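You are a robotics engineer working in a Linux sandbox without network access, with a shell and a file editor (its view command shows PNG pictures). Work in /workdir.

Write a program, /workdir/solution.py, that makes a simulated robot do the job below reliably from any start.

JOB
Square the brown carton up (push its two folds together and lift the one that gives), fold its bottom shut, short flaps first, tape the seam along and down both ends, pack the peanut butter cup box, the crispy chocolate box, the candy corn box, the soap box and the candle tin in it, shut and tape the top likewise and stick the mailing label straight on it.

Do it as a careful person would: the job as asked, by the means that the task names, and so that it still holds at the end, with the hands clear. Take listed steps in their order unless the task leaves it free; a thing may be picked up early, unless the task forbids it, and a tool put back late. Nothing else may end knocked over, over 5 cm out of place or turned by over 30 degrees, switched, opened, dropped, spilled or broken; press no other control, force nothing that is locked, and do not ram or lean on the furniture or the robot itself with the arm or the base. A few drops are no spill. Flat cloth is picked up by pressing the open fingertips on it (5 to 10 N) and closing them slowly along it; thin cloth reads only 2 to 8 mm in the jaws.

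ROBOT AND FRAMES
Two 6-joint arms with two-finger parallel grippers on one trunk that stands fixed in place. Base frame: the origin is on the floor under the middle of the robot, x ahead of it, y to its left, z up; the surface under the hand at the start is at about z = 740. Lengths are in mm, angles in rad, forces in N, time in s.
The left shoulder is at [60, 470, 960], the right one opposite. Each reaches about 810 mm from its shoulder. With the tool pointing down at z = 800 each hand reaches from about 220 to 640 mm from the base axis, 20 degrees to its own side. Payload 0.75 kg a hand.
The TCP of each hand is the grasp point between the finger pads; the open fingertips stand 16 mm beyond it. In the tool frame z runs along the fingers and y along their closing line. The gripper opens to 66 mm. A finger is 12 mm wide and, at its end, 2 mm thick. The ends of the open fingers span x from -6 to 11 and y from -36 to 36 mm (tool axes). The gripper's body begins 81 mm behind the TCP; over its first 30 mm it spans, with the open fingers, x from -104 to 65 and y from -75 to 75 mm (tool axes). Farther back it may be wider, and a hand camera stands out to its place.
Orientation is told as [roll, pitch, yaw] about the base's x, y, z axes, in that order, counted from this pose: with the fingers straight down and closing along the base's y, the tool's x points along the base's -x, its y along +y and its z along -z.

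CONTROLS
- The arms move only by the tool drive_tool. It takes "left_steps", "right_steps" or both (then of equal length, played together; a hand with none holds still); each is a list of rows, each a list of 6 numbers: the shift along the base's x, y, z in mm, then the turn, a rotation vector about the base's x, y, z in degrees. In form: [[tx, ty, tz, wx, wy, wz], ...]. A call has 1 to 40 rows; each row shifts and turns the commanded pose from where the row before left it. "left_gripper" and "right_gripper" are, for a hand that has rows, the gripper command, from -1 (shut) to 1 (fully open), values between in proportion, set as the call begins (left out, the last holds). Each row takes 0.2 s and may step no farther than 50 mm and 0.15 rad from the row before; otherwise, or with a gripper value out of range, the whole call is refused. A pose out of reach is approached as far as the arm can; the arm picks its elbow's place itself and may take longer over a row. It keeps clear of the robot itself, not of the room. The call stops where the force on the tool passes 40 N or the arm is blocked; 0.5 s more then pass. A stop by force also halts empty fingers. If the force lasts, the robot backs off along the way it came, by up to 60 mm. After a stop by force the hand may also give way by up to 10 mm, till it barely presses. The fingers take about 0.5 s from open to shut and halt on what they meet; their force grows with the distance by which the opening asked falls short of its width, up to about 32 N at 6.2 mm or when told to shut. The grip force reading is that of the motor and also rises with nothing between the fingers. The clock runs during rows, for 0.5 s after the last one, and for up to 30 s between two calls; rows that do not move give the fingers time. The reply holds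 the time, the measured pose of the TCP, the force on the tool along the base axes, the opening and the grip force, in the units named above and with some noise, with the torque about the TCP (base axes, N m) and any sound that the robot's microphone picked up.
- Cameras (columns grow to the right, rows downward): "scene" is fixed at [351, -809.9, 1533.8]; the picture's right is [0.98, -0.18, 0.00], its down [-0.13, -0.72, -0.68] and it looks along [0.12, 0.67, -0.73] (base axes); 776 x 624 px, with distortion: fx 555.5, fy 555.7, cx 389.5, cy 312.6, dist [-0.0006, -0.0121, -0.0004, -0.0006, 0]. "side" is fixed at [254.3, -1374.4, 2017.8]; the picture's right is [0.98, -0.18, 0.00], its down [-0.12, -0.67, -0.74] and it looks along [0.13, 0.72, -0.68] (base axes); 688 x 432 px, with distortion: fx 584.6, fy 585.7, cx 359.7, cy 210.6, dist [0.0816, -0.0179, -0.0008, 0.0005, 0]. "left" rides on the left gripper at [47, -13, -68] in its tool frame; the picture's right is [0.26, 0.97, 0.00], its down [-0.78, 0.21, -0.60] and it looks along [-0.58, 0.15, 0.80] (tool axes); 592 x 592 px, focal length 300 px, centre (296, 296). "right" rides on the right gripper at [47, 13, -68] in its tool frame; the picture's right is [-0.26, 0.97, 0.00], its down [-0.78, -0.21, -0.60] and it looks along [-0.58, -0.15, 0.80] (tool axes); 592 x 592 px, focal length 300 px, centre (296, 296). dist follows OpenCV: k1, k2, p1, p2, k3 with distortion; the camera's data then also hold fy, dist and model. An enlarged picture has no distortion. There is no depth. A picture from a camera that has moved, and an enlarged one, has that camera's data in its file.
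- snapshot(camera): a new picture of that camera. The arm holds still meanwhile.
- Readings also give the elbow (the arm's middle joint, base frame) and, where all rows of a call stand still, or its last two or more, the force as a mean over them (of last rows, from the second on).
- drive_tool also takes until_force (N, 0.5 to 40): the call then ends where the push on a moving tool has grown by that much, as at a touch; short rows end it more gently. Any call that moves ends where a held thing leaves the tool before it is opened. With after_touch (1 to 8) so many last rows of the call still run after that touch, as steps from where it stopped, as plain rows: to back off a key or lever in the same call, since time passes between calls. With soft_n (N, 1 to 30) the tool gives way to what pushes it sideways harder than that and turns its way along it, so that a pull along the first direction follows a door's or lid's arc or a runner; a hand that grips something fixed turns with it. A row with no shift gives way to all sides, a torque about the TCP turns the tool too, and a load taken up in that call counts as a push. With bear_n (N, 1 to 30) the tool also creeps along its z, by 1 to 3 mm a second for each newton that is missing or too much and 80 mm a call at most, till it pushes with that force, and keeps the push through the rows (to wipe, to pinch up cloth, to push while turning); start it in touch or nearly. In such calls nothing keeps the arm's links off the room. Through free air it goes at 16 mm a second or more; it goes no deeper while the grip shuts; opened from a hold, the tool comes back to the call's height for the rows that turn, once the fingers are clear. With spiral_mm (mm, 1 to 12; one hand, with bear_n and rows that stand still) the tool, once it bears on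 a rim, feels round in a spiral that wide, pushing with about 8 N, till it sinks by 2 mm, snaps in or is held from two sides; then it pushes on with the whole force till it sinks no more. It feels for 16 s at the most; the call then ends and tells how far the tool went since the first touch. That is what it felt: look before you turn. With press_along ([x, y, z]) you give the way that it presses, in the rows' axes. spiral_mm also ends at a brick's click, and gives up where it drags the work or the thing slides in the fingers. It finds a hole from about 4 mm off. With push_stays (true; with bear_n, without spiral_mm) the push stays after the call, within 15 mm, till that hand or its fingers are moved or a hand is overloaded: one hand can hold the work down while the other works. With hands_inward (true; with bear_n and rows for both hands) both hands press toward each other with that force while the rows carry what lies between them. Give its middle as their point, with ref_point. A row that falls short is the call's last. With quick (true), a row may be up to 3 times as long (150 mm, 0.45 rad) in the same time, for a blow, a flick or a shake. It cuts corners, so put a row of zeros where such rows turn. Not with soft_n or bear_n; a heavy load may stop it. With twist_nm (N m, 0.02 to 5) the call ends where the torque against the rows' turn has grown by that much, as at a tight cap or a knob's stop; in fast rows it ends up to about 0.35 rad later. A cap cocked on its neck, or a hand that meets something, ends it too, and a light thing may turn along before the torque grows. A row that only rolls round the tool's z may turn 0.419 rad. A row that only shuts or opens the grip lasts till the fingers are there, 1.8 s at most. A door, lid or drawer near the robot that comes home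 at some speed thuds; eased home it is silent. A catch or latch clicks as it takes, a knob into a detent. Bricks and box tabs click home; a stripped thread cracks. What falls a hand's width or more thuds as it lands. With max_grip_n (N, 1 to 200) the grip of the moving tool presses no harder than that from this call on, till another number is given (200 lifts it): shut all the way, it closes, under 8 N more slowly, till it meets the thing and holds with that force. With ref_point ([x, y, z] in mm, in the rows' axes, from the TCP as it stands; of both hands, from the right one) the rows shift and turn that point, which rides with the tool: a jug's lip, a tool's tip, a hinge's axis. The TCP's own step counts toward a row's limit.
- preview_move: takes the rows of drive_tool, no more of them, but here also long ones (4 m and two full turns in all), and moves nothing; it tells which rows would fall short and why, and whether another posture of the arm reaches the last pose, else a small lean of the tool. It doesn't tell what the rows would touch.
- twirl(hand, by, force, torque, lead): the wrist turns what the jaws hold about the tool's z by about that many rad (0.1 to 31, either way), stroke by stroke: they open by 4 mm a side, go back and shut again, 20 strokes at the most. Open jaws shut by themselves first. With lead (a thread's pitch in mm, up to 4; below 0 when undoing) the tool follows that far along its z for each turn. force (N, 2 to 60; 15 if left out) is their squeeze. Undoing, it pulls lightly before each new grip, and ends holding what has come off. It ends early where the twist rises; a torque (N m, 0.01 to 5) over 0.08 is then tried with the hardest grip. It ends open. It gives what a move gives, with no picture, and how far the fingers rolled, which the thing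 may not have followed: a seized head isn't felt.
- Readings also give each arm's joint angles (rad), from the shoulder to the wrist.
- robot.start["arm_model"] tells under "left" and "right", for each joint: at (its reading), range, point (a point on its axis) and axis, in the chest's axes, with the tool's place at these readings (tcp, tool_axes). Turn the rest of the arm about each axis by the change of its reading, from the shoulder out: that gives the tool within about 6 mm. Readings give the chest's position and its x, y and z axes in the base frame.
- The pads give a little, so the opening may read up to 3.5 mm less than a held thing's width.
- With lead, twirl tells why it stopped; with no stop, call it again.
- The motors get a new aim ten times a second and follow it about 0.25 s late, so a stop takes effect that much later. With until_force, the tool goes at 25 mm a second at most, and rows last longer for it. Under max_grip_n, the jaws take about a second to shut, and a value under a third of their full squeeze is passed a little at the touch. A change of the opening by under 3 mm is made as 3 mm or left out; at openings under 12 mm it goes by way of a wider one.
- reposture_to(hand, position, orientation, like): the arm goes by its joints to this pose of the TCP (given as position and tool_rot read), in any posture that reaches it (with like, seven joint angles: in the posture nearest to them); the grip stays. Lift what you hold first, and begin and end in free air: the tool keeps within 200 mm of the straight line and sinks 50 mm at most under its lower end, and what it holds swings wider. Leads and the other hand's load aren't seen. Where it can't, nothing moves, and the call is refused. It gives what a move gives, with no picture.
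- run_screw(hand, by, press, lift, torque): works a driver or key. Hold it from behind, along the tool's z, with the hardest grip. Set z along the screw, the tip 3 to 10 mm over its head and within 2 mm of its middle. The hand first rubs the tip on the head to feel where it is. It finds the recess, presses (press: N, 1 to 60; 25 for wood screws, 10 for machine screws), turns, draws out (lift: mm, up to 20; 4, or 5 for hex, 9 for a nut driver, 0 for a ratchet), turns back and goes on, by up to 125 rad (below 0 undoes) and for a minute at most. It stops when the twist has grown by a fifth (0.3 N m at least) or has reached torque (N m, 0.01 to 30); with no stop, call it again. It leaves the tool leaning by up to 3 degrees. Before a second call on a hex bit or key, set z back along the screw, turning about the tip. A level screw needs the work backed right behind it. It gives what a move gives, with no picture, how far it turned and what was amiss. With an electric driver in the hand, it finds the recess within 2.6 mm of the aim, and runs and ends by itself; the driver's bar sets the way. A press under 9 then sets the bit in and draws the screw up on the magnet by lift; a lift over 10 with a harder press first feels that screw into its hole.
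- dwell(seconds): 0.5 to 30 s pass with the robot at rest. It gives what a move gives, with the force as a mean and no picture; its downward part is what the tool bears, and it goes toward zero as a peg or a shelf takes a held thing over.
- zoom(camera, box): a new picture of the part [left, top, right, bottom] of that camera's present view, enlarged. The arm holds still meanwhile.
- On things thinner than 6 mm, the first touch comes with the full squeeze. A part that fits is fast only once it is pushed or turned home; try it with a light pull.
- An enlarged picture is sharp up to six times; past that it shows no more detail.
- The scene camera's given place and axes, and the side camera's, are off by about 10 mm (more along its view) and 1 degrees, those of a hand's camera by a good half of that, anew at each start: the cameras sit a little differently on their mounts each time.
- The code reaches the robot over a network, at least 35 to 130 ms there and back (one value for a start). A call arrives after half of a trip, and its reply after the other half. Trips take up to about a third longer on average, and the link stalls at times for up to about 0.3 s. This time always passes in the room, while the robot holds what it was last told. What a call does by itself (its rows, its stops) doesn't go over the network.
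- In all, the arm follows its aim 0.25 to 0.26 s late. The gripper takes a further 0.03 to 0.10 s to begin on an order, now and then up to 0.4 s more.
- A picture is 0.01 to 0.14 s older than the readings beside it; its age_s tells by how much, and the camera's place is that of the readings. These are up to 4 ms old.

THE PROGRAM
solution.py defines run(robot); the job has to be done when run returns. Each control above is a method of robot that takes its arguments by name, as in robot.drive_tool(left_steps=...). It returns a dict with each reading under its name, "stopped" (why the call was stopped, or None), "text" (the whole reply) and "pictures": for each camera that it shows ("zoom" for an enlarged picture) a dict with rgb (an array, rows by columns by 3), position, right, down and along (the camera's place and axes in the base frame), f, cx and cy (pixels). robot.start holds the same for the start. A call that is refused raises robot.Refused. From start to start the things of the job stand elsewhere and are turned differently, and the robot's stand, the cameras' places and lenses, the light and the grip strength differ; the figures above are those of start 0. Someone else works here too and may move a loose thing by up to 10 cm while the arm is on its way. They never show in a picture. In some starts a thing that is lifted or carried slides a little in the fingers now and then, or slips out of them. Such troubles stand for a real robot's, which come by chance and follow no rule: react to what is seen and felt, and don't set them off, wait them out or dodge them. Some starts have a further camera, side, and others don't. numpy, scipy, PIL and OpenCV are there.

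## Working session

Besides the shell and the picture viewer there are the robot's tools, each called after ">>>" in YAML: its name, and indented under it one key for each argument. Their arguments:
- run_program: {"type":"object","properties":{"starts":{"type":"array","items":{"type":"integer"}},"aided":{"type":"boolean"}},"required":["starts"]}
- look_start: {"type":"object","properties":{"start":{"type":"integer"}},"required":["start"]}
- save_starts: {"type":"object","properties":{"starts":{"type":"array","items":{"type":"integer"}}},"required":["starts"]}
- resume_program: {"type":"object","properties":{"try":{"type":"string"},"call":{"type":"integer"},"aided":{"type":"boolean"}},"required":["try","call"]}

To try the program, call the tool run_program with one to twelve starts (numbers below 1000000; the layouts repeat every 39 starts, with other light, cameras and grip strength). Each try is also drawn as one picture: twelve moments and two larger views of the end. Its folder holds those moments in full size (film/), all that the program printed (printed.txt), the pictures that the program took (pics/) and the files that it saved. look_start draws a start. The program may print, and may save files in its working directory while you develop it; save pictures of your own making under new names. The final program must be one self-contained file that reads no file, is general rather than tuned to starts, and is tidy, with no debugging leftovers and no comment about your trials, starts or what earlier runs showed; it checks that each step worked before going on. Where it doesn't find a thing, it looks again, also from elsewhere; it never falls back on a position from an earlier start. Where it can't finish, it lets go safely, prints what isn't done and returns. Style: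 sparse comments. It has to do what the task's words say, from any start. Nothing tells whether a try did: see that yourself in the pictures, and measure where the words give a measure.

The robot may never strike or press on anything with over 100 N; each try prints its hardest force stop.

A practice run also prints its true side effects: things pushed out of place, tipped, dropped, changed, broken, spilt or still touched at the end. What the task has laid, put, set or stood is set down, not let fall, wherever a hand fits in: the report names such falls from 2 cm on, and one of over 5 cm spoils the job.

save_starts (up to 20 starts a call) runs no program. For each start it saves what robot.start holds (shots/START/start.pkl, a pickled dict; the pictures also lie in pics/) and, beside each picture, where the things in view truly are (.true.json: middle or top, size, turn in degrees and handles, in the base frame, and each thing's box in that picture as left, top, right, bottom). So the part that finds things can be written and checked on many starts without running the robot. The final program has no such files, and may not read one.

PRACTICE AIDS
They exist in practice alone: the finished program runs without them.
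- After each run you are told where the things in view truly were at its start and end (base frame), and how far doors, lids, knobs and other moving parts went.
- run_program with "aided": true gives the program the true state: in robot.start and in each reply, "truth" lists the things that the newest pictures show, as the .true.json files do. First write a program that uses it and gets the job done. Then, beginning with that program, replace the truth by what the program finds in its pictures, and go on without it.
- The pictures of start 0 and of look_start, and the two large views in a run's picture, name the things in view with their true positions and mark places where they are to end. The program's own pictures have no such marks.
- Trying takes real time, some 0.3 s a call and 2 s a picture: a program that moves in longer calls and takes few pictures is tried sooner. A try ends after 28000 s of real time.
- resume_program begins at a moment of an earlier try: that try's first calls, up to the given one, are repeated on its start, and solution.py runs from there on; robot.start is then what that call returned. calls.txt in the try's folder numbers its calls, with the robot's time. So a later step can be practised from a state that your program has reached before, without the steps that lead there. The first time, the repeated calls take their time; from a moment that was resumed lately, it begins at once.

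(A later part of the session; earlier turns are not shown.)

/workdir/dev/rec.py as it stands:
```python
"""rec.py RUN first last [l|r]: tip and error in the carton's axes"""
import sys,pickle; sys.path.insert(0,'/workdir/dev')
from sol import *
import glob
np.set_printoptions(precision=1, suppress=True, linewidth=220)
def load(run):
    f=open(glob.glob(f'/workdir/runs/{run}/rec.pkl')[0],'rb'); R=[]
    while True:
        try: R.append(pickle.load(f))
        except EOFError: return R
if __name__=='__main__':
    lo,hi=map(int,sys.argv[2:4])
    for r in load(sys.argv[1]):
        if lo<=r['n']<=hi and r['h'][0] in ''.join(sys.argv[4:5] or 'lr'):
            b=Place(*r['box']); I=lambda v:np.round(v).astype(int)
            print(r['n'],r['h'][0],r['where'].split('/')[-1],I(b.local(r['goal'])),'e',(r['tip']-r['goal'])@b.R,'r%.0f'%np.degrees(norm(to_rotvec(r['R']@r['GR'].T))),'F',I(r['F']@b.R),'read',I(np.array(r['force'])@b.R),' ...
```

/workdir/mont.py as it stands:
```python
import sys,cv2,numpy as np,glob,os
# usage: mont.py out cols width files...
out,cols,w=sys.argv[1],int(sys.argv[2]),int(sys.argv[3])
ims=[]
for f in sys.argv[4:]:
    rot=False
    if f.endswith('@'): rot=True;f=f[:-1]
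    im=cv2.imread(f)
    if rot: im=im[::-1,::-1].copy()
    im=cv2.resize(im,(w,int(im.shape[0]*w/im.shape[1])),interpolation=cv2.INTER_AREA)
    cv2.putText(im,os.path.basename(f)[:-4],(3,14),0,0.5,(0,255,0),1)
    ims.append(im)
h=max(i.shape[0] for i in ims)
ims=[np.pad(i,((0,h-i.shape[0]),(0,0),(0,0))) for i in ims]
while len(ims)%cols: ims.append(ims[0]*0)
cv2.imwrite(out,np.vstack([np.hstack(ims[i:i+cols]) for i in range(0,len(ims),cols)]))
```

View /workdir/v/a.png

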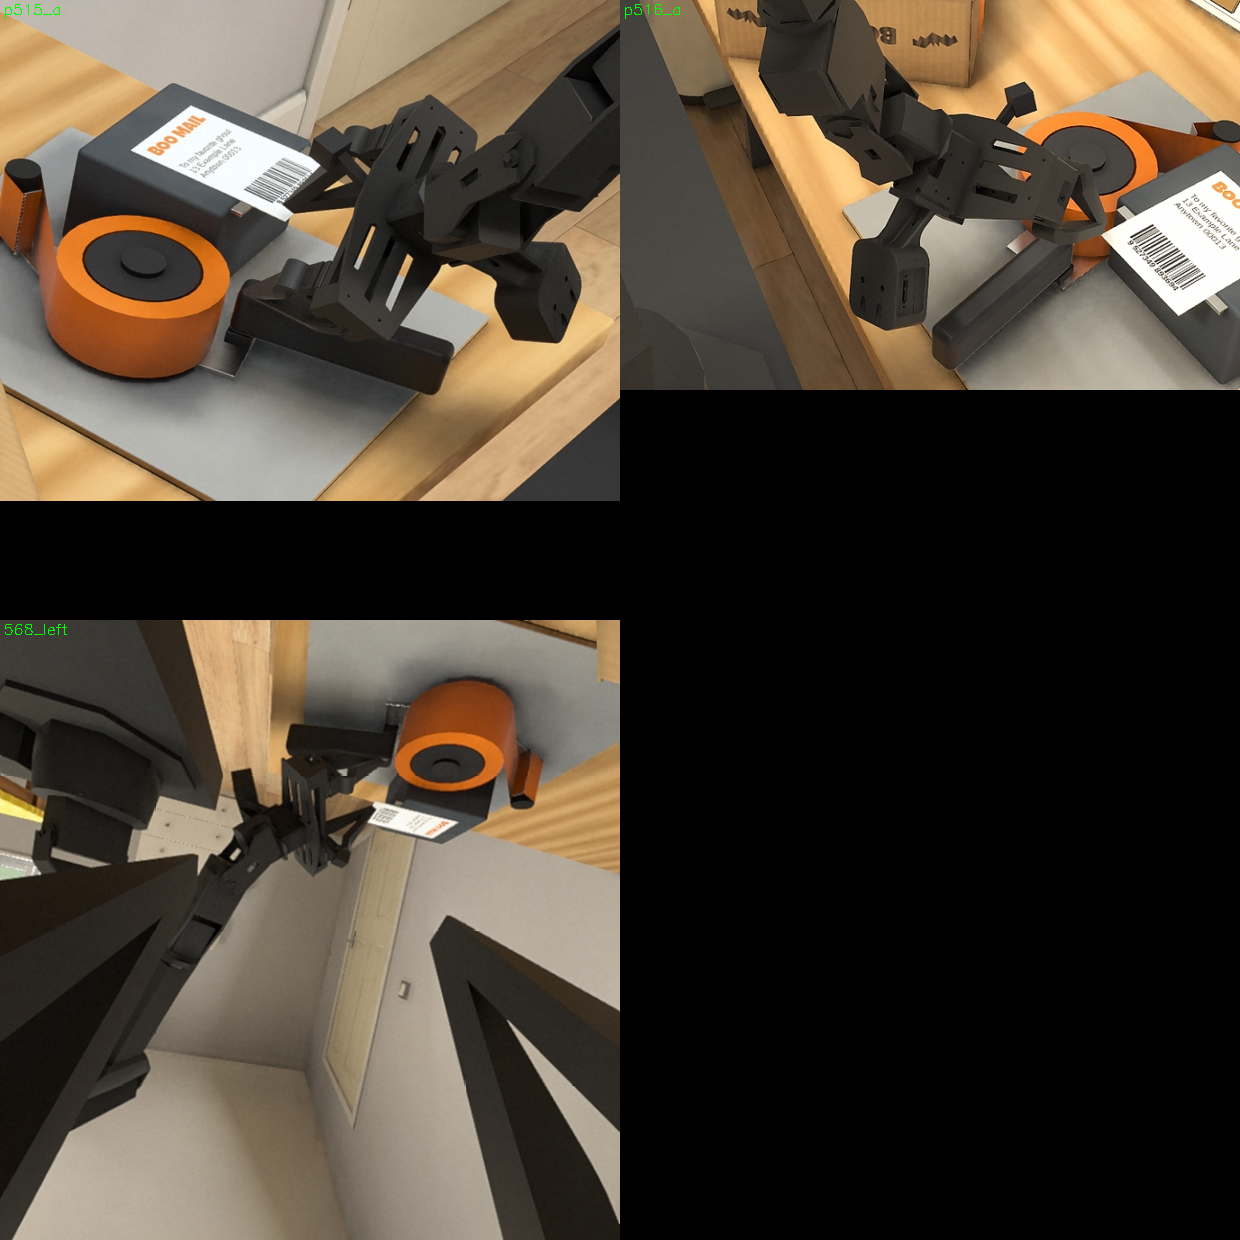

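```bash
cd /workdir; ./py dev/rec.py 105_start57 370 381 l q | cut -c1-140; ./py dev/pv.py 105_start57 3 420 372 377 387; cp v/a.png v/b.png;  ./py dev/pv.py 105_start75 3 420 364 369 371; python3 -c "
import cv2,numpy as np
cv2.imwrite('/workdir/v/a.png',np.vstack([cv2.imread('/workdir/v/b.png'),cv2.imread('/workdir/v/a.png')]))"; grep -n "def treat_model" -A14 src/c3_models.py | cut -d- -f2-; grep -n "^def merit" -A48 src/c3_models.py | cut -d- -f2-
```

```text
370 l pick [396 297 808] e [-7.3  0.  -5.1] r0 F [0 0 0] read [-7  2  0] o66 [ 21 122  39  -4 108   1] 
371 l pick [396 297 808] e [-3.8  1.2  2.8] r1 F [0 0 0] read [ 6 -2 -2] o66 [ 21 126  30  -4 113   0] 
373 l pick [402 298 808] e [-9.1  4.   4. ] r0 F [0 0 0] read [ 4  0 -2] o66 [ 20 126  29  -4 114   0] 
374 l pick [402 298 808] e [-11.3  -1.    0.4] r0 F [0 0 0] read [-2  1  2] o66 [ 21 122  37  -3 109   1] 
375 l pick [402 298 808] e [-10.4   2.1  -0.8] r0 F [0 0 0] read [-4  0  2] o66 [ 20 123  37  -4 109   1] 
376 l pick [402 298 808] e [-10.5   0.7  -3. ] r0 F [0 0 0] read [-3  1  0] o66 [ 21 124  34  -4 110   1] 
378 l let_go [402 298 808] e [-9.6  2.6 -1.3] r1 F [0 0 0] read [ 2 -1  1] o66 [ 20 123  38  -3 108   1] 
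379 l let_go [402 298 808] e [-11.2   2.7  -3.5] r0 F [0 0 0] read [-2  0  0] o66 [ 20 122  39  -3 108   1] 
380 l let_go [390 301 840] e [-0.5  1.  -0.8] r0 F [0 0 0] read [ 7 -2 -3] o66 [ 20 120  32  -3 117   0] 
381 l rise [334 314 954] e [-2.9  1.4 -7.5] r1 F [0 0 0] read [ 4 -2 -1] o66 [ 20  73  86  -3 112   0] 
159:def treat_model(treat, level):
    centre, half = (0, 0, level + treat.height / 2), vec(treat.length, treat.width, treat.height) / 2
    block = Drum(centre, *half[1:]) if treat.length == treat.width else Block(centre, half)
    return Model([block], **{treat.colour: block.top()})


def treat_turn(treat):
    """How far to either side a search has to turn it."""
    return 90 * (treat.length > treat.width)


def board_model(half):
    block = Block((0, 0, BOARD - 3), (*half, 3))
    return Model([block], grey=block.top(0.9))

84:def merit(views, model, places, blur, thin=1):
    found, seen = evidence(views, model, np.reshape(places, (-1, 3)), blur, thin)
    return found - 0.2 * seen


def support(views, model, place):
    """The share of the model that the pictures bear out."""
    found, seen = evidence(views, model, place.values[None], 1.5)
    return found[0] / max(seen[0], 0.4 * len(model.edges))


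def around(values, reach, turn, step, radius):
    spans = [step * np.arange(-int(r / step), int(r / step) + 1) for r in (reach, reach, np.radians(turn) * radius)]
    return values + np.stack(np.meshgrid(*spans), -1).reshape(-1, 3) * (1, 1, np.degrees(1 / radius))


def refined(views, model, values, step, turning=True):
    while step > 0.4:
        step /= 2
        places = around(values, 2.01 * step, np.degrees(2.01 * step / model.radius) * turning, step, model.radius)
        values = places[merit(views, model, places, max(step, 1)).argmax()]
    return values


def search(views, model, guess, reach, turn, tries=3):
    """The place within reach and turn of the guess that the pictures bear out best."""
    step = np.clip(reach / 4, 4, 10)
    places = around(guess.values, reach, turn, step, model.radius)
    parts = np.array_split(places, len(places) // 3000 + 1)
    merits = np.concatenate([merit(views, model, part, 0.8 * step, 1 + len(model.edges) // 150) for part in parts])
    results = []
    for _ in range(tries):
        best = places[merits.argmax()]
        results.append(refined(views, model, best, step, turn > 0))
        merits[norm((places - best) * (1, 1, np.radians(model.radius)), axis=1) < 2.5 * step] = -np.inf
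    return Place(*max(results, key=lambda values: merit(views, model, values, 1)[0]))


def best_value(views, make, place, values, blur):
    """The value for which the model that is made from it fits best."""
    return max(values, key=lambda value: merit(views, make(value), place.values, blur)[0])


def best_pose(views, model, make, values):
    """The values, within 15 of those given, for which the model fits best at the pose that is made from them."""
    offsets = np.array(list(itertools.product(range(-2, 3), repeat=len(values))))
    for step in (4, 2, 1, 0.5):
        values = max(values + step * offsets,
                     key=lambda v: merit([view.within(make(*v)) for view in views], model, ZERO, max(step, 1))[0])
```

View /workdir/v/a.png

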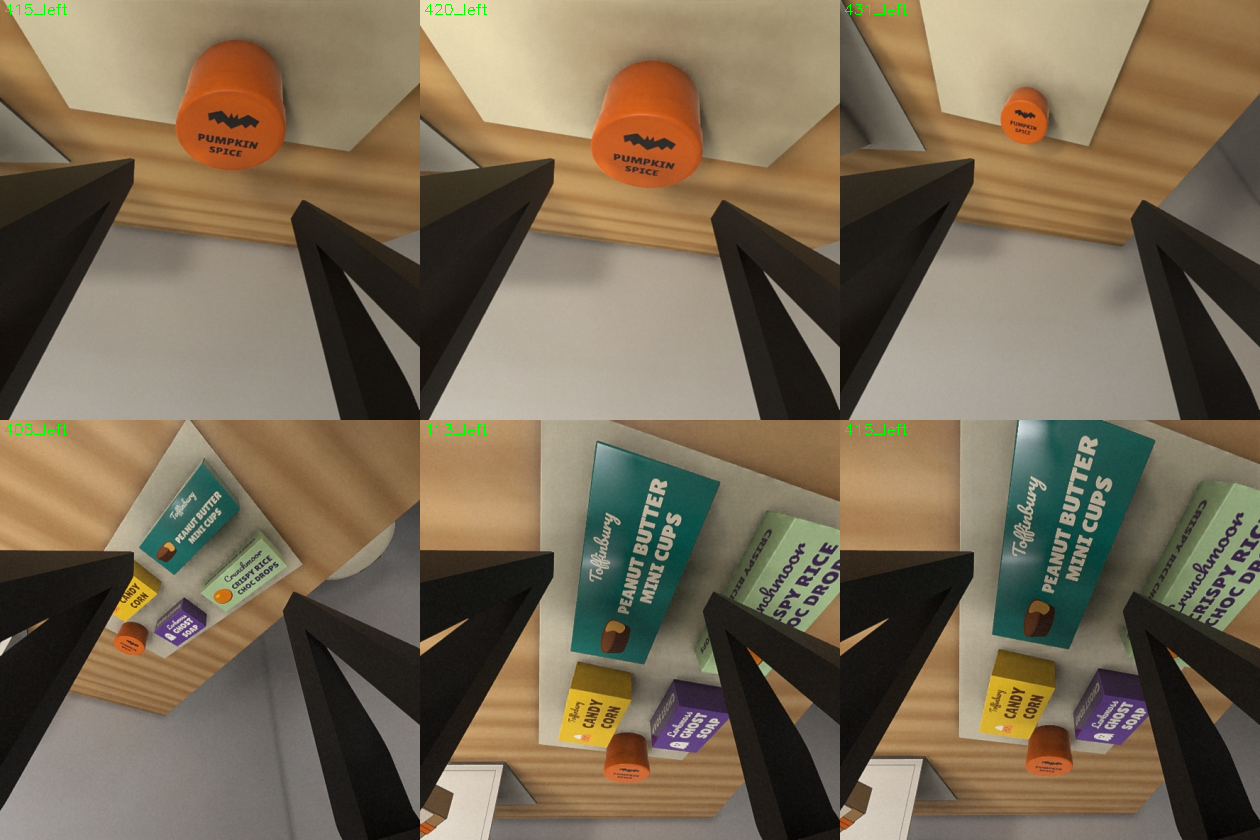

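```bash
cd /workdir && wc -l src/*.py && cat src/f_job.py
```

```text
  201 src/a_geometry.py
  163 src/b_rig.py
   72 src/c1_things.py
  172 src/c2_vision.py
  198 src/c3_models.py
  234 src/d_paths.py
   96 src/e2_finding.py
  133 src/e_plan.py
  576 src/f_job.py
 1845 total


# ---------------------------------------------------------------- the job

class Job(Rig):
    def __init__(self, robot):
        super().__init__(robot)
        self.carton = self.expected = Carton(None, 'flat', 2, flap_angles(0, 0))
        self.bench = self.spot = self.gun_home = self.grasp = self.snug = self.held = self.fingers = self.wood = None
        self.attempt, self.kinds, self.finished = 0, (), set()

    # ------------------------------------------------------------ looking and moving about

    @property
    def box(self):
        return self.carton.place

    @property
    def rim(self):
        return RIM[self.carton.shape]

    def snapshot(self, hand):
        return View(self.arms[hand], self.call('snapshot', camera=hand)['pictures'][hand])

    def look(self, hands=HANDS):
        return [self.snapshot(h).prepare(self.fingers[h], self.wood[h]) for h in hands]

    def clear_height(self):
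        return max(850, *(HEIGHT[carton.shape] + (-5 if min(carton.angles.values()) > 40 else 25)
                          for carton in (self.carton, self.expected)))

    def approach(self, poses, **options):
        self.swing({h: raised(h, pose, self.clear_height()) for h, pose in poses.items()}, **options)
        self.move(poses, speed=22)
        self.settle(poses)

    def rise(self, hands=HANDS):
        for h in hands:
            self.arms[h].trim = ZERO
        self.move({h: raised(h, self.arms[h].goal, self.clear_height()) for h in hands})

    def withdraw(self, hand):
        free = Pose(self.arms[hand].goal.p + 12 * Z, self.arms[hand].goal.R)
        self.move({hand: [free, free.back(50)]}, speed=15)
        self.swing({hand: raised(hand, station(hand, 0), self.clear_height())})

    def expect(self, **changes):
        self.expected = self.carton._replace(**changes)

    def expect_flaps(self, kind, left, right):
        self.expect(angles={**self.carton.angles, (kind, 'left'): left, (kind, 'right'): right})
        self.kinds = (kind,)

    def inspect(self):
        """Both hands go to where they see the carton, and it is found anew."""
        self.rise()
        views, top = [], max(HEIGHT[self.carton.shape], HEIGHT[self.expected.shape])
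        for turn in (0, 22, -18):
            self.swing(by_hand(lambda h: lookout(h, self.expected.place, top, turn)), left_gripper=1, right_gripper=1)
            for h, arm in self.arms.items():
                if arm.adrift:
                    self.reposture(h, arm.goal)
            views += self.look()
            carton = carton_in(views, self.expected, self.carton, self.kinds)
            if carton:
                self.carton, self.expected, self.kinds = carton, carton, ()
                return views
        raise Trouble('the carton is not to be seen')

    def seek(self, hand, name, model, place, turn, z, heading):
        """Looks for a thing that may have been moved, from up to three sides."""
        views = []
        for side in (0, 35, -35):
            self.swing({hand: watching(hand, place.at(z=z), heading + side, 110, z + 245)}, **{hand + '_gripper': 1})
            views += self.look([hand])
            with contextlib.suppress(Trouble):
                return found(views, model, place, 130, turn, name, 0.5)
        return found(views, model, place, 260, turn, name)

    def survey(self):
        """Calibrates the arms by their own pictures, and finds all things."""
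        views = []
        for h in HANDS:
            self.reposture(h, station(h, 0))
        for index in range(len(STATIONS)):
            self.swing(by_hand(lambda h: station(h, index, self.attempt)), left_gripper=1, right_gripper=1)
            views += [self.snapshot(h) for h in HANDS]
        own = by_hand(lambda h: [view for view in views if view.hand == h])
        self.fingers = by_hand(lambda h: fingers_in(own[h]))
        true = calibrated(views, self.fingers, by_hand(Calibration))
        self.wood = by_hand(lambda h: wood_in(own[h], self.fingers[h]))
        things = things_in([view.prepare(self.fingers[view.hand], self.wood[view.hand]) for view in views])
        for h, calibration in calibrated(views, self.fingers, true, things.values()).items():
            self.arms[h].recalibrate(calibration)
        places = {name: search(views, model, place, 8, 2, 1) for name, (model, place) in things.items()}
        self.bench = Bench(found(views, table_edge_model(), Place(260, 0, 0), 100, 25, "table's edge", 0.3),
                           [(places['tool board'], TOOL_BOARD), (places['treat board'], TREAT_BOARD)],
                           places['tape gun'], places['label'], {treat: places[treat.name] for treat in TREATS})
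        self.carton = self.expected = self.carton._replace(place=places['carton'])
        self.gun_home, self.spot = self.bench.gun, self.bench.spot_for_bottom()
        self.inspect()

    # ------------------------------------------------------------ squaring and turning

    def slide_flat(self, spot):
        flat = self.box
        self.approach(by_hand(lambda h: on_flat(h, flat, 14)))
        self.expect(place=spot)
        self.move(by_hand(lambda h: on_flat(h, flat, 0, 6)), speed=6)
        self.move(both(lambda h, s: on_flat(h, flat.toward(spot, s), 0, 6), (0.5, 1)), speed=6, turn=1.5)
        self.move(by_hand(lambda h: on_flat(h, spot, 20)), speed=10)
        self.inspect()

    def square_up(self):
        """Pushes the folds together, lifts the right one, and shears the walls past square so that they stay."""
        for _ in range(2 * (self.carton.shape == 'flat')):
            spot = self.bench.spot_for_flat(self.box, self.spot)
            if not spot.near(self.box, 5, 2):
                self.slide_flat(spot)
        first, lying = self.carton.slant, self.carton.shape == 'flat'
        flat, height = self.box.moved(0, 85 * cos(first) - 85), (0.5, 2, -1, 3.5, -2.5)[self.attempt % 5] if lying else -4
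        shift = self.bench.shift_for_tube(flat, self.spot) * (first < 60)
        left, right = self.arms.values()

        def pose(h, angle, gap=0, above=0, force=1):
            place = flat.moved(0, -np.interp(angle, [max(first, 28), max(first, 76) + 1], [0, shift]))
            if h == 'left':
                return backing(place, angle, gap, above, force)
            return raising(place, angle, gap, above + height, force)
        self.approach(by_hand(lambda h: pose(h, first, 9, 14, 0)), left_gripper=-1, right_gripper=1)
        self.move(by_hand(lambda h: pose(h, first, 6, 0, 0)), speed=4)
        self.settle(HANDS * lying, 1.2)
        self.move(by_hand(lambda h: pose(h, first, force=0.3)), speed=3)
        if abs((left.error - right.error) @ flat.t) > 13:
            self.move(by_hand(lambda h: pose(h, first, 15, 8, 0)), speed=6)
            raise Trouble('a finger has slipped over its fold')
        self.move(by_hand(lambda h: pose(h, first)))
        if lying:
            before = (left.error - right.error) @ flat.t
            self.move(both(pose, steps(first, 22, 2)))
            if not -4.5 < (left.error - right.error) @ flat.t - before < 12:
                self.move(both(lambda h, angle: pose(h, angle, force=0.3), steps(22, first, 3)))
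                self.move(by_hand(lambda h: pose(h, first, 15, 8, 0)), speed=6)
                raise Trouble('the fold does not give')
        self.expect(place=flat.moved(0, 70 - shift), shape='tube', slant=92)
        self.move(both(pose, steps(max(first, 22), 90, 3)))
        self.move({'left': [pose('left', 90, *way, 0) for way in ((25, 10), (90, 90), (150, 190))]})
        self.move({'right': [pose('right', angle) for angle in steps(90, 137, 4)]})
        self.wait(8)
        self.move({'right': [pose('right', angle, force=angle / 50 - 1.8) for angle in steps(135, 105, 6)]
                   + [pose('right', 100, 10, 50, 0)]})
        self.inspect()

    def bear(self, loads):
        for arm in self.arms.values():
            arm.loads = loads

    def tip_up(self):
        """Takes the lying carton by its near short flaps and stands it on its far end."""
        box, spot, tube = self.box, self.spot, self.carton.shape == 'tube'
        depth = HALF_DEPTH + (FLAP if tube else SKIN)
        style = pinch_style(spot, depth)
        self.approach(by_hand(lambda h: pinching(h, box, depth, style, out=62)))
        self.move(both(lambda h, out: pinching(h, box, depth, style, out=out), (16, 0)), speed=12, turn=4)
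        self.grip(HANDS, 0, 4, max_grip_n=200)
        self.expect(place=spot, shape='bottom up' if tube else 'upright')
        self.bear([(-Z, TIP)])
        self.move(both(lambda h, angle: pinching(h, box.toward(spot, angle / 90), depth, style, angle, 18),
                       steps(0, 90, 6)), speed=14, turn=4)
        self.bear([])
        self.move(by_hand(lambda h: pinching(h, spot, depth, style, 90, -1)), speed=4)
        self.grip(HANDS, 66, 3)
        top = HEIGHT[self.expected.shape]
        self.move(by_hand(lambda h: raised(h, pinching(h, spot, depth, style, 90, out=25), top - 15)))
        self.inspect()

    def twist(self, spot, distance, turn):
        """Turns the standing carton on the table, by two of its corners, till it is that near the spot."""
        for _ in range(3):
            box, rim = self.box, self.rim
            if box.near(spot, distance, turn):
                return
            self.approach(by_hand(lambda h: caging(h, box, rim, 22, 10)))
            self.expect(place=spot)
            self.move(by_hand(lambda h: caging(h, box, rim)), speed=8)
            self.move(both(lambda h, share: caging(h, box.toward(spot, share), rim), steps(0, 1, 0.1)[1:]), speed=10, turn=3)
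            self.move(by_hand(lambda h: caging(h, spot, rim, 25, 10)), speed=12)
            self.inspect()

    def tip_over(self):
        """Clamps the carton that stands bottom up between the hands and lays it on a long side."""
        self.twist(self.bench.spot_for_bottom(), 25, 12)
        self.spot = self.bench.spot_for_packing()
        box, spot = self.box, self.bench.spot_for_lying(self.spot)
        self.approach(by_hand(lambda h: clamping(h, box, out=25)), left_gripper=0.33, right_gripper=0.33)
        self.move(both(lambda h, push: clamping(h, box, out=push[0], force=push[1]), [(3, 0), (0, 6)]), speed=6)
        self.expect(place=spot, shape='on its side', slant=92, angles=flap_angles(0, 0))
        self.bear([(-Z, TIP)])
        self.move(both(lambda h, angle: clamping(h, box.toward(spot, angle / 90), angle, 18, force=6), steps(0, 90, 6)),
                  speed=10, turn=4)
        self.bear([])
        self.move(by_hand(lambda h: clamping(h, spot, 90, force=6)), speed=4)
        self.move(both(lambda h, out: clamping(h, spot, 90, out / 3, out), (3, 30)), speed=8)
        self.inspect()

    # ------------------------------------------------------------ folding

    def fold_short_flaps(self):
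        """A flap stays down only when it has been bent well past level for a while; over the treats it cannot be."""
        self.twist(self.spot, 40, 20)
        box, rim = self.box, self.rim
        first = by_hand(lambda h: min(self.carton.angles['short', h], 85))
        depths = {'left': 100 if self.carton.shape == 'upright' else 150, 'right': 150}

        def pose(h, share, out=0):
            return on_short_flap(h, box, rim, first[h] + (depths[h] - first[h]) * share, out)
        self.approach(by_hand(lambda h: pose(h, 0, 22)))
        self.expect_flaps('short', *(0.61 * depths[h] for h in HANDS))
        self.move(both(pose, steps(0, 1, 0.05)), speed=10)
        self.wait(10)
        self.move(by_hand(lambda h: [on_short_flap(h, box, rim, depths[h] * share, 6) for share in steps(1, 0.55, 0.1)]))
        self.inspect()

    def fold_long_flaps(self):
        box, rim = self.box, self.rim
        first = by_hand(lambda h: min(self.carton.angles['long', h], 60))
        self.approach(by_hand(lambda h: on_long_flap(h, box, rim, first[h], 28)), left_gripper=-1, right_gripper=-1)
        self.expect_flaps('long', 53, 53)
        self.move(both(lambda h, s: on_long_flap(h, box, rim, first[h] + (90 - first[h]) * s), steps(0, 1, 0.08)), speed=10)
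        self.hold_long_flaps(0)

    def fold_long_flaps_over_contents(self):
        """The short flap over the treats springs back, so it is held till the near long flap lies over it."""
        box, rim, t = self.box, self.rim, 74

        def long(h, angle, **how):
            return on_long_flap(h, box, rim, angle, t=t, **how)

        def balance(angle):
            return flap_force(angle) * cos(angle)
        short, first = self.carton.angles['short', 'left'], by_hand(lambda h: min(self.carton.angles['long', h], 60))
        self.expect_flaps('long', 53, 53)
        self.expected.angles['short', 'left'] = 90
        if first['right'] < 42:
            self.approach({'left': bracing(box, rim, short, 22), 'right': long('right', first['right'], out=28)},
                          left_gripper=1, right_gripper=-1)
            self.move({'left': [bracing(box, rim, angle) for angle in steps(short, 97, 8)] + [bracing(box, rim, 97, gap=1)]},
                      speed=8)
            angles = steps(first['right'], 90, 5)
            self.move({'left': [bracing(box, rim, 97, gap=1, side=balance(angle)) for angle in angles],
                       'right': [long('right', angle) for angle in angles]}, speed=8)
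            free = bracing(box, rim, 88, 4)
            self.move({'left': [free, free + 90 * box.t + 35 * Z], 'right': long('right', 90, press=4)}, speed=15)
            self.rise(['left'])
        else:
            self.approach({'right': long('right', first['right'], out=28)}, right_gripper=-1)
            self.move({'right': [long('right', angle, press=angle / 22) for angle in steps(first['right'], 90, 5)]}, speed=8)
        self.approach({'left': long('left', first['left'], out=28)}, left_gripper=-1)
        angles = steps(first['left'], 90, 5)
        self.move({'left': [long('left', angle) for angle in angles],
                   'right': [long('right', 90, press=4, side=0.6 * balance(angle)) for angle in angles]}, speed=8)
        self.hold_long_flaps(t)

    def hold_long_flaps(self, t):
        box, rim = self.box, self.rim
        self.move(by_hand(lambda h: on_long_flap(h, box, rim, 90, press=2, t=t)))
        self.wait(10)
        self.move(both(lambda h, angle: on_long_flap(h, box, rim, angle, 6, t=t), steps(90, 40, 10)))
        self.inspect()

    # ------------------------------------------------------------ taping

    def take_gun(self):
        right, plain, model = self.arms['right'], Grasp(), gun_model()
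        self.swing({'right': plain.lying(self.bench.gun, 150)})
        self.bench.gun = found(self.look(['right']), model, self.bench.gun, 130, 45, 'tape gun')
< truncated lines 288-295 >
....gun
        self.move({'right': plain.lying(gun, 40)}, speed=12)
        self.move({'right': plain.lying(gun)}, speed=7)
        self.settle(['right'])
        self.grip(['right'], 0, 5, max_grip_n=200)
        if not 17 < right.opening < 26:
            raise Trouble('the handle of the tape gun is not in the hand')
        self.grasp = Grasp(4)
        right.loads = self.grasp.loads
        self.move({'right': [plain.lying(gun, above) for above in (25, 60, 100, 150)]}, speed=10)

    def return_gun(self):
        right, grasp, plain, home, top = self.arms['right'], self.grasp, Grasp(), self.gun_home, self.rim + SKIN
        t, z = self.box.local(right.goal.at(grasp.roller))[1:]
        if right.point is not TIP:
            way = [(t + 12 * np.sign(t), z + 18, np.interp(t, [-136, 136], [-10, 35]))]
            self.move({'right': grasp.rolling(self.box, *way[0])}, speed=6)
            self.withdraw('left')
            if t > -110:
                way += [(t + 20, top + 40, 25), (0, top + 50, 20), (-110, top + 50, 10)]
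            self.move({'right': [grasp.rolling(self.box, *point) for point in way]}, speed=20, turn=4)
        right.point = TIP
        self.swing({'right': plain.lying(home, 180)}, 4, 40)
        self.move({'right': [plain.lying(home, above) for above in (130, 85, 50)]}, speed=15)
        self.settle(['right'])
        self.move({'right': [plain.lying(home, above) for above in (25, 2)]}, speed=5)
        right.loads, self.grasp, self.bench.gun = [], None, home
        self.move({'right': right.goal})
        self.grip(['right'], 66, 4)
        self.move({'right': [plain.lying(home, above) for above in (30, 70, 120)]}, speed=15)

    def hold_gun(self, twist):
        right = self.arms['right']
        self.grasp = Grasp(self.grasp.pivot, self.grasp.slide, twist)
        right.point, right.loads = self.grasp.roller, self.grasp.loads

    def roll(self, points, force=ZERO, steer=()):
        """Rolls the gun through the points while the left hand pushes against it; the opening tells how far it twists."""
        left, right = self.arms.values()
        self.move({'left': Pose(left.goal.p, left.goal.R, left.goal.F * Z - 0.7 * force[1] * self.box.t),
                   'right': [self.grasp.rolling(self.box, *point, force) for point in points]}, speed=5, turn=1.6)
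        if right.error[2] > 14:
            raise Trouble('the roller has left its track')
        self.hold_gun(4.3 * np.clip(right.opening - self.snug, 0, 2.2) * np.sign(130 - points[-1][0]))
        self.correct('right', [self.box.n, *steer], 0.5)

    def lay(self, track, inward, force, steer=()):
        """The tape rips off the roll every 20 mm; where that is not heard, the gun goes a little farther and presses harder."""
        ahead = vec(*cross(X, inward)[1:], 0)
        for *point, rips in track:
            for nudge in range(3):
                self.roll([point + 2 * nudge * ahead], (force + 1.3 * nudge) * inward, steer)
                if self.heard.count('rip') >= rips:
                    break

    def face_wall(self, point, side):
        t, z, lean = point[:3]
        self.move({'right': self.grasp.rolling(self.box, t + 11 * side, z, lean)}, speed=10, turn=3)
        self.settle(['right'], 3)

    def run_tape(self):
        box, rim, right = self.box, self.rim, self.arms['right']
        top = rim + SKIN
        first_end, seam, second_end = tape_track(top)
        self.swing({'right': self.grasp.rolling(box, -175, max(top - 30, 875), 0),
                    'left': watching('left', box.at(0, -130, top), box.yaw + 75, 290, top + 190)}, 4, 40)
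        views = self.look()
        self.grasp, self.snug = grasp_in(views, views[1].tool), right.opening
        self.hold_gun(0)
        self.approach({'left': straddling(box, rim, 56)})
        self.move({'left': straddling(box, rim, 0, 10)}, speed=7)
        self.expect_flaps('long', 90, 90)

        t, z, lean = first_end[0][:3]
        self.face_wall(first_end[0], -1)
        self.roll([(t - 3, z, lean)], steer=[Z])
        self.heard = ''
        self.lay(first_end, Y, 5, [Z])
        z = seam[0][1]
        self.hold_gun(0)
        self.roll([(-139, top - 6, -10), (-139, z + 12, -2)])
        self.roll([(-108, z + 10, -2)], steer=[box.t])
        right.trim, self.heard = right.trim * (1, 1, 0), ''
        self.lay(seam[:3], -Z, 9)
        if 'rip' not in self.heard:
            raise Trouble('no tape comes off the roll')
        self.withdraw('left')
        self.lay(seam[3:], -Z, 9)
        self.roll([(116, z + 8, 42), (148, z + 8, 42)])

        t, z, lean = second_end[0][:3]
        self.face_wall(second_end[0], 1)
        self.approach({'left': steadying(box, rim, 14)})
        self.move({'left': steadying(box, rim, 0, 10)}, speed=6)
        self.roll([(t + 3, z, lean)], steer=[Z])
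        self.heard = ''
        self.lay(second_end[:1], -Y, 5, [Z])
        self.roll([(t + 6, z, lean)])
        self.lay(second_end[1:], -Y, 5, [Z])
        self.heard = ''
        for lean in (36, 32, 28):
            if 'snap' not in self.heard:
                self.roll([(t, top - 43, lean)], -5 * Y, [Z])

    def tape(self):
        self.twist(self.bench.spot_for_taping(self.box, self.rim), 16, 8)
        self.take_gun()
        self.run_tape()
        self.return_gun()
        views, top = self.inspect(), self.rim + SKIN
        self.swing(by_hand(lambda h: facing_end(h, self.box, top)))
        if bare_spots(views + self.look(), self.box, top) > (self.attempt > 1):
            raise Trouble('the tape does not cover the seam and both ends')
        self.carton.angles.update(flap_angles(92, 90))
        self.finished.add(self.carton.shape)

    # ------------------------------------------------------------ packing

    def pick(self, treat, lean):
        """Comes down on the treat, looking once more from just above it."""
        left, treats = self.arms['left'], self.bench.treats
        for _ in range(4):
            place, level = treats[treat], self.bench.level(treats[treat])
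            yaw = grasp_heading(treat, place)
            pose = holding(treat, place.at(z=level), rot(Z, 120 + wrap(yaw - 120, 180) if lean == treat.lean else yaw), lean)
            if norm((left.goal.p - pose.p)[:2]) > 20:
                self.move({'left': raised('left', left.goal, 860)})
                self.swing({'left': raised('left', pose, 860)})
            self.move({'left': pose + 42 * Z})
            self.settle(['left'])
            treats[treat] = found(self.look(['left']), treat_model(treat, level), place, 130, treat_turn(treat), treat.name)
            if norm(treats[treat].c - place.c) < 3 and abs(wrap(treats[treat].yaw - place.yaw, 180)) < 5:
                break
        self.move({'left': pose}, speed=8)
        if left.error[2] < -7:
            raise Trouble(f'a finger has landed on the {treat.name}')
        self.grip(['left'], 0, 3, max_grip_n=18)
        self.held = treat
        self.check_held()
        self.move({'left': pose + 55 * Z}, speed=12)
        self.check_held()

    def check_held(self):
        if not -5 < self.arms['left'].opening - self.held.width < 3:
            raise Trouble(f'the {self.held.name} is not in the hand')

    def put_down(self, lean):
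        """Sets the treat that is held down on a free spot near the left shoulder."""
        treat, spot = self.held, self.bench.spot_for_treat(self.held, self.box)
        R = self.arms['left'].goal.R @ leaning(0, lean).T if lean == treat.lean else spot.R
        pose = holding(treat, spot.at(z=self.bench.level(spot)), rot(Z, spot.yaw + 180 * (R[:, 0] @ spot.n < 0)), lean)
        self.move({'left': [raised('left', pose + 55 * Z, self.arms['left'].tip[2]), pose + 12 * Z]}, speed=18)
        self.settle(['left'])
        self.move({'left': pose + -Z}, speed=4)
        self.held, self.bench.treats[treat] = None, spot
        self.grip(['left'], 66, 3)
        self.move({'left': pose + 70 * Z})

    def pack(self, treat):
        place = self.bench.treats[treat]
        place = self.seek('left', treat.name, treat_model(treat, self.bench.level(place)), place, treat_turn(treat), 765,
                          bearing(SHOULDER['left'] - place.at()))
        self.bench.treats[treat], R = place, rot(Z, grasp_heading(treat, place))
        lean = easiest(lambda lean: strain('left', holding(treat, place.at(z=BOARD), R, lean)) - 8, range(0, 50, 4))
        if lean:
            self.pick(treat, lean + 4.5)
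            self.put_down(lean + 4.5)
        self.pick(treat, treat.lean)
        box, floor, entry = self.box, TABLE + 7.5 + treat.base, 42 + treat.offset
        self.move({'left': raised('left', self.arms['left'].goal, 975)})
        self.swing({'left': stowing(treat, box, entry, 942)})
        self.settle(['left'])
        self.check_held()
        self.move({'left': stowing(treat, box, entry if treat.offset else treat.t, floor + 40)}, speed=20)
        self.move({'left': stowing(treat, box, treat.t - 8, floor + 8)}, speed=10)
        self.settle(['left'])
        self.move({'left': stowing(treat, box, treat.t, floor - 1)}, speed=4)
        self.check_held()
        self.held = None
        self.grip(['left'], treat.width + 9, 3)
        self.move({'left': stowing(treat, box, treat.t, floor + 25)}, speed=8)
        self.move({'left': stowing(treat, box, entry if treat.offset else treat.t, floor + 60)}, left_gripper=1)
        views = self.look(['left'])
        self.move({'left': stowing(treat, box, entry, 938)})
        found(views, treat_model(treat, floor), box.moved(treat.n, treat.t, 90), 30, treat_turn(treat) / 3, treat.name, 0.25)
        del self.bench.treats[treat]
        self.finished.add(treat)
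        self.inspect()

    # ------------------------------------------------------------ labelling

    def label(self):
        top, spot, label = self.rim + SKIN, self.box.moved(-40, 0, 90), self.bench.label
        label = self.bench.label = self.seek('right', 'label', label_model(), label, 40, LABEL_Z, label.yaw + 180)
        self.approach({'right': holding_label(label, LABEL_Z, 35)}, right_gripper=0.55)
        self.move({'right': holding_label(label, LABEL_Z, 0, -2)}, speed=8)
        self.settle(['right'], 1.5)
        self.grip(['right'], 0, 4, max_grip_n=200)
        self.move({'right': [holding_label(label, LABEL_Z, *way) for way in ((-5, 20), (-14, 55), (-14, 115))]}, speed=10)
        self.swing({'right': holding_label(spot, top, -24, 95), 'left': patting(spot, top, 90, 110)})
        self.move({'right': holding_label(spot, top, -24, 66)})
        self.settle(['right'], 1.5)
        views = self.look()
        hold = hold_in(views, views[1].tool)

        def laying(*ways):
            return {'right': [holding_label(spot, top, *way, hold) for way in ways]}
        self.move(laying((-24, 66)))
        self.settle(['right'], 1.5)
        self.move(laying((-24, 55), (-12, 35), (-4, 18), (0, 2)), speed=5)
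        self.move({'left': patting(spot, top, 38, 15)}, left_gripper=0.3)
        self.pat(spot, 38)
        self.pat(spot, 0)
        self.grip(['right'], 16)
        self.move(laying((30, 0), (60, 10)), speed=6)
        self.move(laying((110, 90)))
        self.pat(spot, -38)
        stuck = found(self.inspect(), stuck_label_model(top), spot, 40, 30, 'label on the carton')
        print(f'The label is {abs(wrap(stuck.yaw - self.box.yaw, 90)):.1f} degrees off straight.')
        self.finished.add('label')

    def pat(self, spot, along):
        top = self.rim + SKIN
        self.move({'left': [raised('left', self.arms['left'].goal, top + 20), patting(spot, top, along, 20)]}, speed=12)
        self.move({'left': patting(spot, top, along, 0, 6)}, speed=7)

    # ------------------------------------------------------------ the steps

    def let_go(self):
        """Puts down what the hands hold, and takes them clear of the carton."""
        left, right = self.arms.values()
        if self.grasp and right.opening > 17:
            self.return_gun()
        if self.held and abs(left.opening - self.held.width) < 5:
            self.rise(['left'])
            self.put_down(self.held.lean)
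        if self.held:
            self.bench.treats[self.held] = Place(*left.tip[:2], 0)
        self.grasp = self.held = None
        for arm in self.arms.values():
            arm.loads, arm.point, arm.trim = [], TIP, ZERO
        self.move(by_hand(lambda h: self.arms[h].goal.back(0)))
        self.grip(HANDS, 66, 3)
        self.move(by_hand(lambda h: self.arms[h].goal.back(25) + 10 * Z), speed=8)
        self.rise()

    def goals(self):
        """What is to be done, in its order; whether it is done; and the action that does it."""
        stage, angles = SHAPES.index(self.carton.shape), self.carton.angles

        def folded(shape, kind, left, right):
            bent = angles[kind, 'left'] > left and angles[kind, 'right'] > right
            return stage > SHAPES.index(shape) or self.carton.shape == shape and bent
        return [('find the things', self.bench is not None, self.survey),
                ('square the carton up', self.carton.slant > 80, self.square_up),
                ('stand it bottom up', stage >= 2, self.tip_up),
                ("fold the bottom's short flaps", folded('bottom up', 'short', 87, 87), self.fold_short_flaps),
                ("fold the bottom's long flaps", folded('bottom up', 'long', 42, 42), self.fold_long_flaps),
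                ('tape the bottom', 'bottom up' in self.finished, self.tape),
                ('lay the carton on its side', stage >= 3, self.tip_over),
                ('stand it upright', stage == 4, self.tip_up),
                *[(f'pack the {treat.name}', treat in self.finished, functools.partial(self.pack, treat)) for treat in TREATS],
                ("fold the top's short flaps", folded('upright', 'short', 40, 87), self.fold_short_flaps),
                ("fold the top's long flaps", folded('upright', 'long', 42, 42), self.fold_long_flaps_over_contents),
                ('tape the top', 'upright' in self.finished, self.tape),
                ('stick the label on', 'label' in self.finished, self.label)]

    def work_on(self, name, action):
        try:
            action()
        except Trouble as trouble:
            print(f'Trying to {name}: {trouble}')
            for _ in range(3):
                with contextlib.suppress(Trouble):
                    self.let_go()
                    if self.bench:
                        self.inspect()
                    return

    def work(self):
        tries = collections.Counter()
        while left := [(name, action) for name, done, action in self.goals() if not done]:
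            name, action = left[0]
            if tries[name] == 7:
                return [name for name, _ in left]
            self.attempt = tries[name]
            tries[name] += 1
            self.work_on(name, action)


def run(robot):
    undone = Job(robot).work()
    print('Not done: ' + ', '.join(undone) + '.' if undone else 'The job is done.')
```

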